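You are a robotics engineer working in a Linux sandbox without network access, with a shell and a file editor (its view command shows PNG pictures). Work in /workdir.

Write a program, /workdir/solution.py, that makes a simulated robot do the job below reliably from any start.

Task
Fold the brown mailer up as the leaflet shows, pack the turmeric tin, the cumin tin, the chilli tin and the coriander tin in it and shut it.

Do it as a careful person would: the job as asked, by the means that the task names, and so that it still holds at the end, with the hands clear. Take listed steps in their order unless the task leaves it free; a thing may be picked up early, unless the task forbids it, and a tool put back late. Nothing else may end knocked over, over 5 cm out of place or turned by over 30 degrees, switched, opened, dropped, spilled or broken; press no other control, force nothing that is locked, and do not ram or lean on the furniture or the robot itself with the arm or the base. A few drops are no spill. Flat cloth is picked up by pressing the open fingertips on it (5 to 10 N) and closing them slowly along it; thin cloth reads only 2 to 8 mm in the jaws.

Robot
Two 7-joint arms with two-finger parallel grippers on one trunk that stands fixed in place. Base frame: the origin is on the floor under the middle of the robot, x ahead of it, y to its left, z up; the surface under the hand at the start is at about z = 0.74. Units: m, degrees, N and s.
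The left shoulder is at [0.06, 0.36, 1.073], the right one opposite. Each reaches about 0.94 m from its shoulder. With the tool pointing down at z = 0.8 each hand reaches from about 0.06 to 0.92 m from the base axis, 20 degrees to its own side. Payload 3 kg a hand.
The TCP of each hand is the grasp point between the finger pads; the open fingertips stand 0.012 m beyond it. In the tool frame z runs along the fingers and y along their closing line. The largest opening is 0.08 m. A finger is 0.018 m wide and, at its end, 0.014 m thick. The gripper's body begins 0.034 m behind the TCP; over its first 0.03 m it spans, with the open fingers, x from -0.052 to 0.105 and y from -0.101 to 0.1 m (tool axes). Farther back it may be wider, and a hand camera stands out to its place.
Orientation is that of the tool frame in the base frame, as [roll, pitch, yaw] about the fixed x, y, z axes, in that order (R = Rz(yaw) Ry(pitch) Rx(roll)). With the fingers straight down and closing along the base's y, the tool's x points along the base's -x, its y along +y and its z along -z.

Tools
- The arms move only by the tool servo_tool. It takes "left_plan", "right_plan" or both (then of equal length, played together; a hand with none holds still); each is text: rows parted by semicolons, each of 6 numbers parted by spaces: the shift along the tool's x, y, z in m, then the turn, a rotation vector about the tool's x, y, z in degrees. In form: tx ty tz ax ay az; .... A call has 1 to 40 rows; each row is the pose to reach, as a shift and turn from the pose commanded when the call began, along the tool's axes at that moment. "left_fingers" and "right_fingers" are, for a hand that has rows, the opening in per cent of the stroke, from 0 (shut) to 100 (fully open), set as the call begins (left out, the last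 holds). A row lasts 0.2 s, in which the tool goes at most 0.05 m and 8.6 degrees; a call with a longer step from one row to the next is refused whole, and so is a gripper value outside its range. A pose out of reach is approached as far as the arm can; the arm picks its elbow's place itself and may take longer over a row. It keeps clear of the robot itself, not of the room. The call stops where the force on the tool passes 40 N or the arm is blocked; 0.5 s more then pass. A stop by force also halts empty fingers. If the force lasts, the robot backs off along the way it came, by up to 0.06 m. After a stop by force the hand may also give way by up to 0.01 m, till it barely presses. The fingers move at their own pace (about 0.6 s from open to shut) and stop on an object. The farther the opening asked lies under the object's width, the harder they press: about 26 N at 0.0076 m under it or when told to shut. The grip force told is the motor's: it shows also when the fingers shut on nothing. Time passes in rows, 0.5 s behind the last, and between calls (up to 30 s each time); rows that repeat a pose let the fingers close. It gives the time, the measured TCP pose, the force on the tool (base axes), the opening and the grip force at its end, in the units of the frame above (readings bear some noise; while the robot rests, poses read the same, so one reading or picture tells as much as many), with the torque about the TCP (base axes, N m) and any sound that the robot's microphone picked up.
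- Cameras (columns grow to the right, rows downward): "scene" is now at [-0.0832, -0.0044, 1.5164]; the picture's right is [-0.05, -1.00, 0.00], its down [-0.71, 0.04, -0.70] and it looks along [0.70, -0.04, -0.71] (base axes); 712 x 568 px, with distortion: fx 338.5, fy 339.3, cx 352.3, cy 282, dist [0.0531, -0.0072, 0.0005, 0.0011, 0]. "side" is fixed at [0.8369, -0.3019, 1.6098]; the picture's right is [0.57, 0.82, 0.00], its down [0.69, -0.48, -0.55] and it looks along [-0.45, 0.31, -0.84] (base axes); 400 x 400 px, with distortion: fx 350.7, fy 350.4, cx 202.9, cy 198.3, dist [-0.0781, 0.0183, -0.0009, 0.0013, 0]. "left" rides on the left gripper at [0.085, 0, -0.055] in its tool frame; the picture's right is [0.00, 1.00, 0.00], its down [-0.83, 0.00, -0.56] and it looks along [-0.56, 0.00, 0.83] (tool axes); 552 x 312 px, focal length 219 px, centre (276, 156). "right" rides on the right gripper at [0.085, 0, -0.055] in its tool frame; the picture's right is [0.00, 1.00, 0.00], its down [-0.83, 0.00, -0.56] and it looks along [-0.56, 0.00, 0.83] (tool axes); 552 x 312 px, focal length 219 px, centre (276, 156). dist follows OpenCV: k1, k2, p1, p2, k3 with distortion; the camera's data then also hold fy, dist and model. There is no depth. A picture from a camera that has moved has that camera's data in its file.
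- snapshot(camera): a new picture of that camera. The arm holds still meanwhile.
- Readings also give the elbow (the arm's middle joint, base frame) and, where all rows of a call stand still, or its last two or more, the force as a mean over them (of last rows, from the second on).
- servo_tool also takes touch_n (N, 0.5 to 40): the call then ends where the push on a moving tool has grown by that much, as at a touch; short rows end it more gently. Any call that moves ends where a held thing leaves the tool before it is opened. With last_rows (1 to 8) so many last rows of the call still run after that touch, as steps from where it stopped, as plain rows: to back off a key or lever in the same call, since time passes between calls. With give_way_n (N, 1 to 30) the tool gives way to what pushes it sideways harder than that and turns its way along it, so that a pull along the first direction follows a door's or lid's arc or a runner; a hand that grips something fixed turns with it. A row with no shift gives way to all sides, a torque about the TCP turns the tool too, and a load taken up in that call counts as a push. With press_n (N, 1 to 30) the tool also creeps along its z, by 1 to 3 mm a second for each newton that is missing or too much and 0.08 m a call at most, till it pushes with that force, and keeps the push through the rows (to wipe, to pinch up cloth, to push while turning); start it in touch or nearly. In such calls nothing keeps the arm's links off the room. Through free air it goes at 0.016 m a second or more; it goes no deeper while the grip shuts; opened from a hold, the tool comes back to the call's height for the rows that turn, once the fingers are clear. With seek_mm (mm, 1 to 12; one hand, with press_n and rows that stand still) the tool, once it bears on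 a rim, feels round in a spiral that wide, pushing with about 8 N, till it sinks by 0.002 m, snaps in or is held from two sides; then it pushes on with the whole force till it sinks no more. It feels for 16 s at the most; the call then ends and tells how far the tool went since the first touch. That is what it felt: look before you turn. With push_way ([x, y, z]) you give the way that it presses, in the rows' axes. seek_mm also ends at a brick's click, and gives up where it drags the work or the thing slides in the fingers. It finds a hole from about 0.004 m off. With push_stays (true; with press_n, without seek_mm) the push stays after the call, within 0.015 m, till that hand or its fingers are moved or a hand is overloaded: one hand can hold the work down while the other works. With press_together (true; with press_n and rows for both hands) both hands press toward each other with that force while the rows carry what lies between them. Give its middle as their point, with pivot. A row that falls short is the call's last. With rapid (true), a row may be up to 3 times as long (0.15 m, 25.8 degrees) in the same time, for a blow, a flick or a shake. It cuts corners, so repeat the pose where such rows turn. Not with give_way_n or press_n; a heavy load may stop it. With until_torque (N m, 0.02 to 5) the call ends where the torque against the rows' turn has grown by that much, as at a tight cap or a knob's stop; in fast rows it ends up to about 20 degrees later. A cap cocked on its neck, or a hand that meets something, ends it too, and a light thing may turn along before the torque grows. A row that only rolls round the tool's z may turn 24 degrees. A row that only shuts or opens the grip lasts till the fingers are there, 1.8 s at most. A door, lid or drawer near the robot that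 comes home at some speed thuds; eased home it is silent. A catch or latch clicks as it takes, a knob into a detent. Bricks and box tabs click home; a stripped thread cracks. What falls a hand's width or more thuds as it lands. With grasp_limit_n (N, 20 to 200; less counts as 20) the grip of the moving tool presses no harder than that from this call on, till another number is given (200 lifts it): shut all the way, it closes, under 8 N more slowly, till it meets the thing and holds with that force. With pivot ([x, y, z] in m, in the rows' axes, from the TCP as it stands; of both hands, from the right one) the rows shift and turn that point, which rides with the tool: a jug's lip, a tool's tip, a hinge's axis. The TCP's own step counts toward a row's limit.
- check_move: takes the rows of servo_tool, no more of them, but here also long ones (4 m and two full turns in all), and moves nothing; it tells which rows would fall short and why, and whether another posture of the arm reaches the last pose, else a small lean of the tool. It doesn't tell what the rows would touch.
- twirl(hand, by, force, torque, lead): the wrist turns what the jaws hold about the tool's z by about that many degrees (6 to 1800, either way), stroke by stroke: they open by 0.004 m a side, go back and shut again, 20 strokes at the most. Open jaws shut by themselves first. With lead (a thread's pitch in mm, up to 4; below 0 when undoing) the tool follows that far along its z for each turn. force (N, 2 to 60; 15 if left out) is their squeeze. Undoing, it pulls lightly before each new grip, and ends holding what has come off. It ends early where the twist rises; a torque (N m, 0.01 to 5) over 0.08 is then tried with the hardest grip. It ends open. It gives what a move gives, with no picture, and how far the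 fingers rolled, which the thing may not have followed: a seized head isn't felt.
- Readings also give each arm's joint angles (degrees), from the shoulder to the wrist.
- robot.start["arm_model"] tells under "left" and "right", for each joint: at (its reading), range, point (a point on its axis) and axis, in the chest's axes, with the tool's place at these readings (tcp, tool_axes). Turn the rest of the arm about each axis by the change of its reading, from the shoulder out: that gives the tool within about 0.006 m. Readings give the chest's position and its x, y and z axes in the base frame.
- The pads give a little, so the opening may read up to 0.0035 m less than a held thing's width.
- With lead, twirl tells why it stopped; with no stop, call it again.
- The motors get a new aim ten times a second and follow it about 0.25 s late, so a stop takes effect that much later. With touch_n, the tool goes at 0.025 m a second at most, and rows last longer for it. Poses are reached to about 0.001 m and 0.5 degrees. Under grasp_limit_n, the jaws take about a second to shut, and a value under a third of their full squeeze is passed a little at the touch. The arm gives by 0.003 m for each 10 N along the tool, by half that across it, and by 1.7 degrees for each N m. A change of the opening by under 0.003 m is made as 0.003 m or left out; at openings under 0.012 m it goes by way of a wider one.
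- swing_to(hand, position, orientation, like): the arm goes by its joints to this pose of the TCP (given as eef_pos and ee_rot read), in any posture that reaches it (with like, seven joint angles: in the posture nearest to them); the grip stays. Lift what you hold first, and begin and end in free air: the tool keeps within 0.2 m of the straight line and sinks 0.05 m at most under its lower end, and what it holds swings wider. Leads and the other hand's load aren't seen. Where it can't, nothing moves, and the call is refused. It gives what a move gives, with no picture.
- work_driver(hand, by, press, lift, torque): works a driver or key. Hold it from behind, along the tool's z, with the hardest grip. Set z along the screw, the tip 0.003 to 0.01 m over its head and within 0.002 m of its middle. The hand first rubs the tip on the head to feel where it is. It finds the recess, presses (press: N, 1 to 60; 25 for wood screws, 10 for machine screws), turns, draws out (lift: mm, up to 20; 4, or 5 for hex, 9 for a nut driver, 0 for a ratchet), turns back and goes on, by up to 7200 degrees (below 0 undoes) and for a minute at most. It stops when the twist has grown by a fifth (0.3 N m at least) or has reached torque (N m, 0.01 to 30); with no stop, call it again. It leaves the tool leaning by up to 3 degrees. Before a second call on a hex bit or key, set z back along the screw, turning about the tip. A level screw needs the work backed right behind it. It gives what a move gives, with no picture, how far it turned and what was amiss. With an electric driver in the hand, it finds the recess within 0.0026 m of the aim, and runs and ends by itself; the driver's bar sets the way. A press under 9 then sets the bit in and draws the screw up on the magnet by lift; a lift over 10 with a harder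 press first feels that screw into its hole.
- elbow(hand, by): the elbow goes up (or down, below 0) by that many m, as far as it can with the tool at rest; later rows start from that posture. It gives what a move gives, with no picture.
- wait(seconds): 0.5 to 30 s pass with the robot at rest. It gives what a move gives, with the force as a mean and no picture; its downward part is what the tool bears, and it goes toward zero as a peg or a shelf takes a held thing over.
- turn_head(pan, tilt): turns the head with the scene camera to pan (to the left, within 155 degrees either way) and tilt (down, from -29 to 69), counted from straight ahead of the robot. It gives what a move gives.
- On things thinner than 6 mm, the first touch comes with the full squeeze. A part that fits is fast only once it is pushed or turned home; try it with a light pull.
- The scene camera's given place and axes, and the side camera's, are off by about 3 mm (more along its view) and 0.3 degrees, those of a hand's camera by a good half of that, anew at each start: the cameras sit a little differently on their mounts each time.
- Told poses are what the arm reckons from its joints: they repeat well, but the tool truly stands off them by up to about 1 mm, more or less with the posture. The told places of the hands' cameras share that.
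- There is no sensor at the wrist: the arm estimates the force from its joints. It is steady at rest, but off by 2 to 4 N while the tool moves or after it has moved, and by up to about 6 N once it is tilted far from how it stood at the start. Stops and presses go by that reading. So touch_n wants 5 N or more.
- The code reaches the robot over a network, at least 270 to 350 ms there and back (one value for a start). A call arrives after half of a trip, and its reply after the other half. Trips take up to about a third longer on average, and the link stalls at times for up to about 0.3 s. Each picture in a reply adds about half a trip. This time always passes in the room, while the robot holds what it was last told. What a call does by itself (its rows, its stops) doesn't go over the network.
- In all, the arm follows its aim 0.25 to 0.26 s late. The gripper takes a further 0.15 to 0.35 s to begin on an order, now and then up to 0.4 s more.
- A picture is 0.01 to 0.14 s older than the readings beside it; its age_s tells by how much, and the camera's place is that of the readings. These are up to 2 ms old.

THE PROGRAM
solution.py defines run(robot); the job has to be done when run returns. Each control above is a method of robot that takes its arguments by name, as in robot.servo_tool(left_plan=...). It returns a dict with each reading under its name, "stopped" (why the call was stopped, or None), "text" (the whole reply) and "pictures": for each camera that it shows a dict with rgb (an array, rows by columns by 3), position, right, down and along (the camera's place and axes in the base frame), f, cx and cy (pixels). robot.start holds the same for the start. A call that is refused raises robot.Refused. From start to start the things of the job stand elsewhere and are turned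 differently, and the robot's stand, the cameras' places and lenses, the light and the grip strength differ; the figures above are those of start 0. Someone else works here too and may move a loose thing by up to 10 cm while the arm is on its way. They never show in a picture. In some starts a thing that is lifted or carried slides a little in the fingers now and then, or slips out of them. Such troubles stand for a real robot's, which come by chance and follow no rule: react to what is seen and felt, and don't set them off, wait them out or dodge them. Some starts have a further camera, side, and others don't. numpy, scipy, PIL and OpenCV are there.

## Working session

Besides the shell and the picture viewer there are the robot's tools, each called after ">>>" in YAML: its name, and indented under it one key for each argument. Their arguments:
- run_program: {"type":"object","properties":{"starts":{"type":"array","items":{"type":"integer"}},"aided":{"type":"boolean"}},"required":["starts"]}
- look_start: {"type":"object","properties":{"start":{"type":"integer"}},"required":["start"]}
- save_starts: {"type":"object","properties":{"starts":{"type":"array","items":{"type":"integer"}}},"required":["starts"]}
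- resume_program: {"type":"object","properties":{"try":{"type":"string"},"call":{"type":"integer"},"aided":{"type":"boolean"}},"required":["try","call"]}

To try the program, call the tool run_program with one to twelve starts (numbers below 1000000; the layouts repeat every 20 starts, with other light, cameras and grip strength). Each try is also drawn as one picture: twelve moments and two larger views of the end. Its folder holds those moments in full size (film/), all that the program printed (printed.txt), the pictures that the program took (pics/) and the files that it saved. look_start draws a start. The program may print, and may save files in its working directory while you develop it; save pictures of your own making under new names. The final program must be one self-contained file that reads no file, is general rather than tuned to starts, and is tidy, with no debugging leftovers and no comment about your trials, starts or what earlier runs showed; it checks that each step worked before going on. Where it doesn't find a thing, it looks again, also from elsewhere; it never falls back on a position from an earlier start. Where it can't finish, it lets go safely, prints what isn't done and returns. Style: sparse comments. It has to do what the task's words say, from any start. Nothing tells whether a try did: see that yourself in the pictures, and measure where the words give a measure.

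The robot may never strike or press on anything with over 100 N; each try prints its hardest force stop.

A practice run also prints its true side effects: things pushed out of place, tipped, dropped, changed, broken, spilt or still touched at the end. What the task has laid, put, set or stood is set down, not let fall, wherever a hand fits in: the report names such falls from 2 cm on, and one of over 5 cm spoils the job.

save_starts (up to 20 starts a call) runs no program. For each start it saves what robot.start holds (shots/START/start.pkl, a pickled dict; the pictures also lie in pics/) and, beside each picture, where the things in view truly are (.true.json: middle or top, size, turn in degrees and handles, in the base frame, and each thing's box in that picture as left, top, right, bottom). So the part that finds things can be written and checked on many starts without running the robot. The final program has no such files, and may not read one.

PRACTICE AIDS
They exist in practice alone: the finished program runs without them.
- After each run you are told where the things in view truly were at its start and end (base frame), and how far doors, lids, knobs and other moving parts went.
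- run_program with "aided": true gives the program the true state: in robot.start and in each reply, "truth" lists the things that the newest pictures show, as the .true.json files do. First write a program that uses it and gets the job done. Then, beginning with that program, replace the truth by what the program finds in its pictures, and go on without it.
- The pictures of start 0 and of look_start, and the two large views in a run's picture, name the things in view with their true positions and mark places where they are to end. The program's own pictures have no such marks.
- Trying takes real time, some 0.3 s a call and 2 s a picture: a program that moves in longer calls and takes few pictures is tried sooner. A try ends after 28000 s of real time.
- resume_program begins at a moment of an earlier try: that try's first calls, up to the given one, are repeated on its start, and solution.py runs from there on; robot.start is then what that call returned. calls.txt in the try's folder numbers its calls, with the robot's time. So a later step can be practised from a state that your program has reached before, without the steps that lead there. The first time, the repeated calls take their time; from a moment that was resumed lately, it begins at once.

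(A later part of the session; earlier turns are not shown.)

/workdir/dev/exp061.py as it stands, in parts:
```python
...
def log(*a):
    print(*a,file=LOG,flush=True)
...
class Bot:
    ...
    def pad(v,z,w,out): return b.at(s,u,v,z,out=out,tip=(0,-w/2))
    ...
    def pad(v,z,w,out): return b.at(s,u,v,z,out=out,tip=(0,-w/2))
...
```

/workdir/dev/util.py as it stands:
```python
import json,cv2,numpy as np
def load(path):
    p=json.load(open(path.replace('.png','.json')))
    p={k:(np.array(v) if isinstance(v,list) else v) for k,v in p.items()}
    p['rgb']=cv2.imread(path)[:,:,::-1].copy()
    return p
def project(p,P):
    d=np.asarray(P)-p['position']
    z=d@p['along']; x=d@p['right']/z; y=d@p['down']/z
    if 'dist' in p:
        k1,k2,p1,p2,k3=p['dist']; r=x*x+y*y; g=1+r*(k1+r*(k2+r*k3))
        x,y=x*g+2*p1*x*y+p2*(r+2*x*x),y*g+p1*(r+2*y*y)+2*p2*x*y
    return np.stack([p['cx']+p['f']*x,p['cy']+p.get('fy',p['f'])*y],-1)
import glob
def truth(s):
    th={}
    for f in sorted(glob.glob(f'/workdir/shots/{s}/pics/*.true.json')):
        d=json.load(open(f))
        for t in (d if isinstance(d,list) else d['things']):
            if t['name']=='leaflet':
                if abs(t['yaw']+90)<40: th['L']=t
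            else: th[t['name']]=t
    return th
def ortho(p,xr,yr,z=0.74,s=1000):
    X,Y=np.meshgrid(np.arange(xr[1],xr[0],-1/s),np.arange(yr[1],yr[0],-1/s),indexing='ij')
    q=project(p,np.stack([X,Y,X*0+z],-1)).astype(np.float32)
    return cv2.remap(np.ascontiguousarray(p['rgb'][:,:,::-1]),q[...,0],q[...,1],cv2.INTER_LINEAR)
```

View /workdir/pics/a.png

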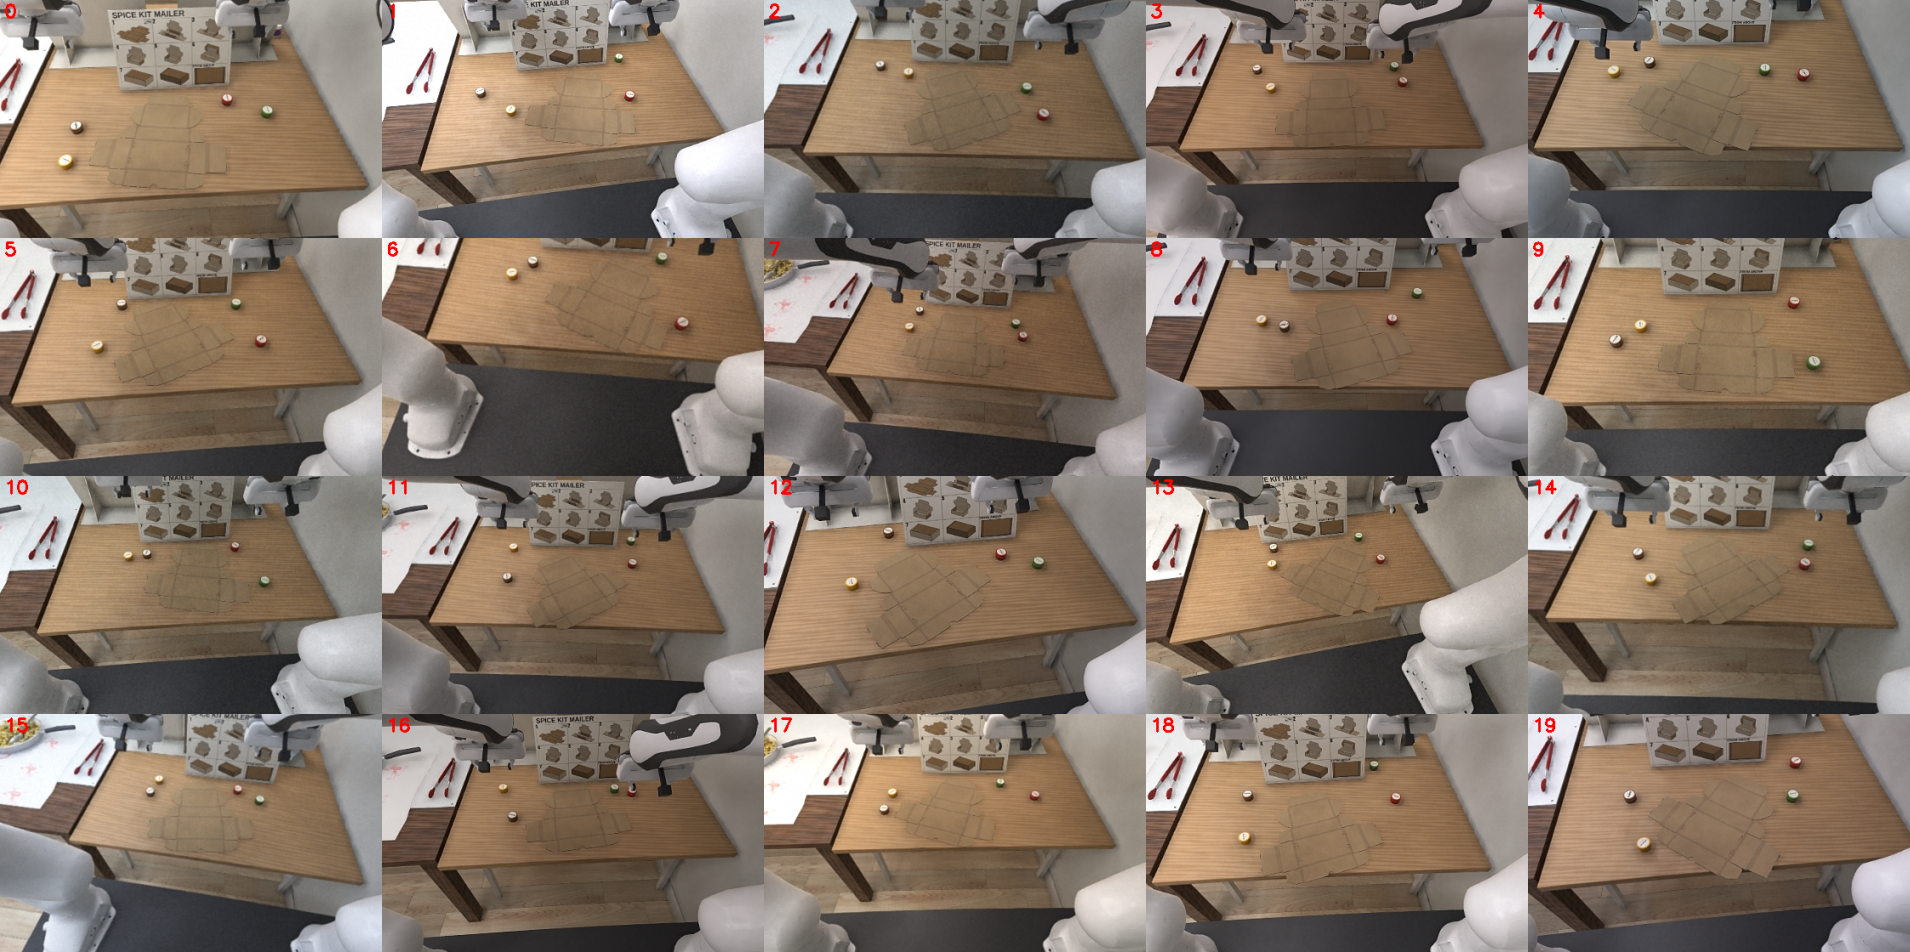

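```bash
cd /workdir/dev; python3 - <<'E'
from util import *
import pickle
rows=[]
for k in (1,4,13,16):
    st=pickle.load(open(f'/workdir/shots/{k}/start.pkl','rb')); p=st['pictures']['scene']
    p={a:(np.array(v) if isinstance(v,list) else v) for a,v in p.items()}
    o=ortho(p,(.18,.85),(-.66,.62),s=330).astype(np.float32)+2
    c=np.log(o[...,2]/o[...,1]); c=cv2.GaussianBlur(c,(0,0),1); m=np.median(c[60:150,60:360])
    rows.append(np.vstack([o.clip(0,255),cv2.cvtColor(((c-m)*900+150).clip(0,255),cv2.COLOR_GRAY2BGR)]))
top=np.hstack(rows)
ims=[]
import glob
for f in ['048_start8','049_start8','049_start8']:
    fs=[x for x in sorted(glob.glob(f'/workdir/runs/{f}/pics/*.png')) if 'left' in x or 'right' in x]
    im=cv2.imread(fs[[-3,2,9][len(ims)]]).astype(np.float32)[::-1,::-1]+2
    c=cv2.GaussianBlur(np.log(im[...,2]/im[...,1]),(0,0),1); m=np.percentile(c,70)
    ims.append(np.vstack([im,cv2.cvtColor(((c-m)*900+150).clip(0,255),cv2.COLOR_GRAY2BGR)]))
bot=np.hstack(ims); W=max(top.shape[1],bot.shape[1])
cv2.imwrite('/workdir/pics/a.png',np.vstack([np.pad(x,((0,0),(0,W-x.shape[1]),(0,0))) for x in(top,bot)]).clip(0,255))
for k in range(20):
    t=truth(k); print(k,t['brown mailer']['centre'],t['brown mailer']['yaw'],t['L']['centre'],t['L']['yaw'],t['brown mailer']['size'],end=' | ' if k%2==0 else '\n')
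print(st.keys(), {a:v for a,v in p.items() if a!='rgb'})
E
```

```text
0 [0.42, 0.064, 0.741] -97.0 [0.779, 0.008, 0.887] -89.0 [0.186, 0.108, 0.003] | 1 [0.427, -0.111, 0.741] -103.0 [0.784, -0.07, 0.887] -90.0 [0.186, 0.108, 0.003][ WARN:0@0.318] global loadsave.cpp:1063 imwrite_ Unsupported depth image for selected encoder is fallbacked to CV_8U.
Traceback (most recent call last):
  File "<stdin>", line 21, in <module>
KeyError: 'L'
```

View /workdir/pics/a.png

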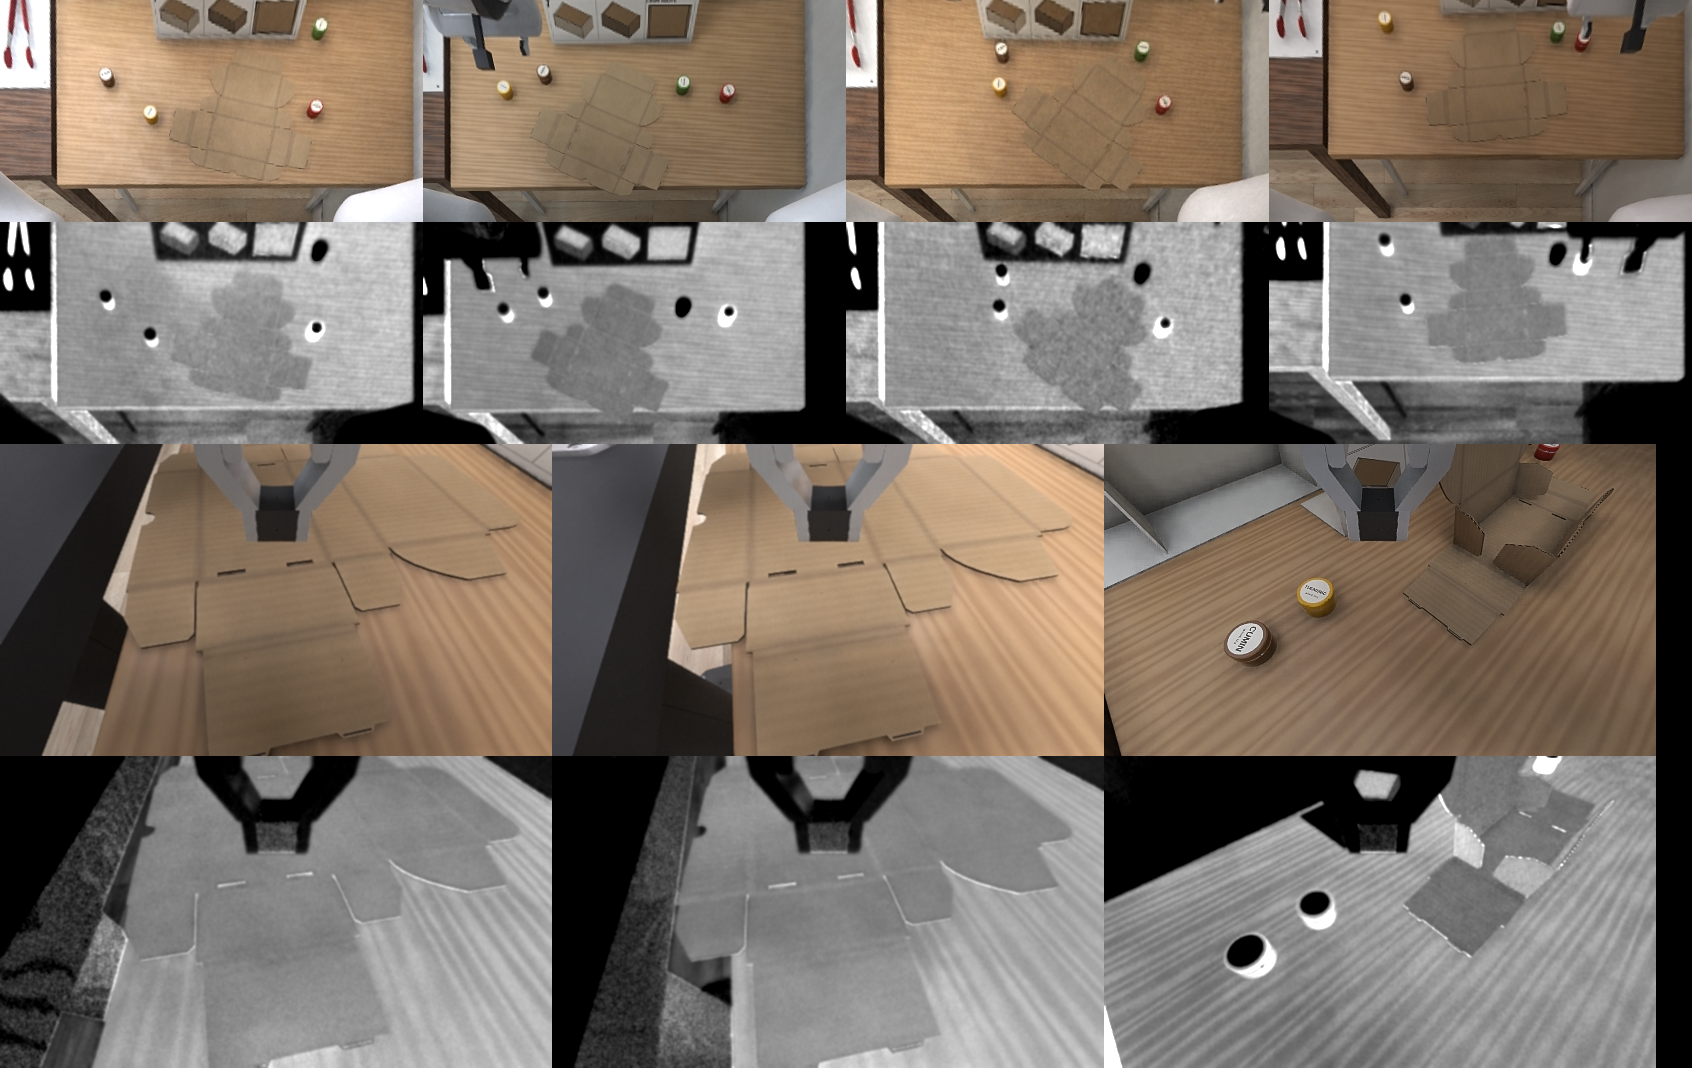

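```bash
cd /workdir; for r in 053 055; do echo "== $r"; cut -c1-200 runs/${r}_start8/log.txt | sed 's/  */ /g; s/\[ /[/g' | grep -v '^ at' | tail -32; done
```

```text
== 053
[57] r130 t=630 l F[-1 0 2] w38.5 
[59] r145 t=633 l F[1 -1 3] w31.7 
[61] r160 t=635 l F[1 -2 1] w23.1 
 w17.40 [89.5 82.8 82.9] tab v72.75 z3.11 [-4.8 -3.5 20.3] tipz22.5 []
[65] t=642 l F[1 4 4] w12.5 ERR[0.4 -3.1 15.9] 3.9 stopped in row 5 (left hand): the force on the tool passed its limit a 
 !! ["left joints allow a turn about the tool's z of: [290.0, -90.0]", 'stops so far: 1, the hardest at 43 N', 'stopped in row 5 (left hand): the force on the tool passed its limit at 43 N (the read
 8 w12.50 [90.1 70.9 102.7] tab v80.65 z2.87 [1.3 4.4 4.4] tipz22.9 ['stops so far: 1, the hardest at 43 N', 'stopped in row 5 (left hand): the force on the tool passed its limit at 43 N (the rea
 10 w12.50 [90.4 69.4 106.4] tab v82.85 z2.79 [-1.5 -0.7 24.6] tipz13.4 ['stops so far: 1, the hardest at 43 N']
 12 w12.50 [90.4 69.4 106.4] tab v82.85 z2.79 [-4.2 1.4 31.9] tipz13.4 ['stops so far: 1, the hardest at 43 N']
 13 w12.50 [90.4 69.4 106.4] tab v82.85 z2.79 [-4.5 3.3 35.3] tipz13.4 ['stops so far: 1, the hardest at 43 N']
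 w11.20 [89.8 70.4 107.3] tab v84.68 z2.67 [0.4 2.5 0.9] tipz14.3 ['stops so far: 1, the hardest at 43 N']
[71] t=658 l F[-1 2 1] w11.2 ERR[0.2 -2.3 7.3] 2.2 stopped in row 4 (left hand): the force on the tool passed its limit a 
 !! ["left joints allow a turn about the tool's z of: [290.0, -90.0]", 'stops so far: 2, the hardest at 43 N', 'stopped in row 4 (left hand): the force on the tool passed its limit at 40 N (the read
 8 w11.20 [89.8 70.5 107.3] tab v84.78 z2.66 [-1. 2.2 0.9] tipz13.6 ['stops so far: 2, the hardest at 43 N', 'stopped in row 4 (left hand): the force on the tool passed its limit at 40 N (the 
 10 w11.40 [90.5 69.5 108.2] tab v84.70 z2.67 [-4.5 2.2 23.9] tipz13.5 ['stops so far: 2, the hardest at 43 N']
 12 w11.20 [90.5 69.5 108.2] tab v84.70 z2.67 [-6.7 0.9 28.2] tipz13.4 ['stops so far: 2, the hardest at 43 N']
 13 w11.20 [90.4 69.6 108.2] tab v84.80 z2.67 [-5.4 1.2 29.7] tipz13.4 ['stops so far: 2, the hardest at 43 N']
 w10.90 [89.8 70.4 107.8] tab v85.17 z2.65 [0.7 -0.8 0.1] tipz14.6 ['stops so far: 2, the hardest at 43 N']
 8 w11.20 [90.4 69.5 108.7] tab v85.19 z2.67 [-2.6 0.6 15.5] tipz13.7 ['stops so far: 2, the hardest at 43 N']
[78] t=678 l F[-1 -3 2] w10.9 ERR[1.3 -1.9 9.8] 2.0 stopped in row 10 (left hand): the force on the tool passed its limit 
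 !! ["left joints allow a turn about the tool's z of: [290.0, -90.0]", 'stops so far: 3, the hardest at 43 N', 'stopped in row 10 (left hand): the force on the tool passed its limit at 40 N (the rea
 10 w10.90 [89.8 70.4 107.9] tab v85.27 z2.65 [-0.8 -2.7 1.6] tipz13.5 ['stops so far: 3, the hardest at 43 N', 'stopped in row 10 (left hand): the force on the tool passed its limit at 40 N (th
 12 w11.20 [90.5 69.5 108.7] tab v85.19 z2.65 [-2.7 2.1 29.6] tipz13.4 ['stops so far: 3, the hardest at 43 N']
 13 w10.90 [90.5 69.5 108.7] tab v85.19 z2.65 [-6.3 3.1 31.8] tipz13.4 ['stops so far: 3, the hardest at 43 N']
 w16.10 [89.8 69.8 108.3] tab v85.10 z2.72 [0.5 2. -1.4] tipz14.8 ['stops so far: 3, the hardest at 43 N']
 8 w16.10 [90.2 69.6 108.4] tab v85.00 z2.69 [-3.8 2.2 17.2] tipz13.6 ['stops so far: 3, the hardest at 43 N']
 11 w16.10 [90.5 69.5 108.3] tab v84.80 z2.66 [-6.1 6.8 27.4] tipz13.6 ['stops so far: 3, the hardest at 43 N']
 12.5 w16.10 [90.5 69.6 108.1] tab v84.70 z2.66 [-7.5 5.7 30.2] tipz13.8 ['stops so far: 3, the hardest at 43 N']
 open w29.90 [89.7 69.8 107.8] tab v84.61 z2.76 [-0.3 1.3 0.6] tipz20.7 ['stops so far: 3, the hardest at 43 N']
[88] rest t=705 l F[0 1 -1] w29.9 
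[93] rest t=713 r F[0 1 0] w35.9 
frame 496.0 -1.3 0.0
== 055
[4] level t=591 r F[0 -2 1] w2.9 l F[-1 3 0] w0.0 
[8] 80 t=599 l F[-1 4 0] w0.0 
[9] up t=602 l F[-2 2 2] w0.0 
[10] open t=604 l F[-1 5 0] w72.0 
[11] r60 t=606 l F[-1 4 1] w72.0 
[12] r80 t=607 l F[0 4 2] w72.3 
[13] r90 t=608 l F[0 2 2] w58.2 
[21] rest t=620 r F[0 -1 0] w35.9 
 pinch w16.60 [90.4 79.2 87.1] tab v73.36 z3.06 [0.3 1.9 2.8] tipz23.9
[26] t=630 l F[0 1 6] w13.3 ERR[0.7 -1.3 17.6] 3.7 stopped in row 9 (left hand): the force on the tool passed its limit a 
 !! []
 7 w13.30 [89.9 72.5 99.6] tab v79.14 z2.92 [-0.3 1.3 5.7] tipz24.1
 w10.40 [89.6 79. 100.2] tab v85.88 z1.69 [0. 0.1 -0.8] tipz23.8
[29] t=638 l F[-4 2 12] w10.4 {'heard': 'click, click'}
 7 w10.40 [90.5 91.9 88.6] tab v87.04 z0.08 [-3.6 1.8 12.2] tipz11.3
 w15.60 [89.5 91.4 87.8] tab v85.75 z0.26 [0.4 1.2 2.8] tipz11.5
 8 w15.60 [90.5 92.2 87.8] tab v86.56 z0.03 [-3.8 1.4 19.8] tipz11.3
 11 w15.60 [90.5 93. 87.4] tab v86.95 z-0.05 [-6.6 4. 25.7] tipz11.2
 open w29.40 [89.5 91.9 87.4] tab v85.85 z0.20 [0.6 -0.2 0.6] tipz20.5
[37] rest t=656 l F[-1 0 -2] w29.4 
frame 499.0 0.3 0.0
```

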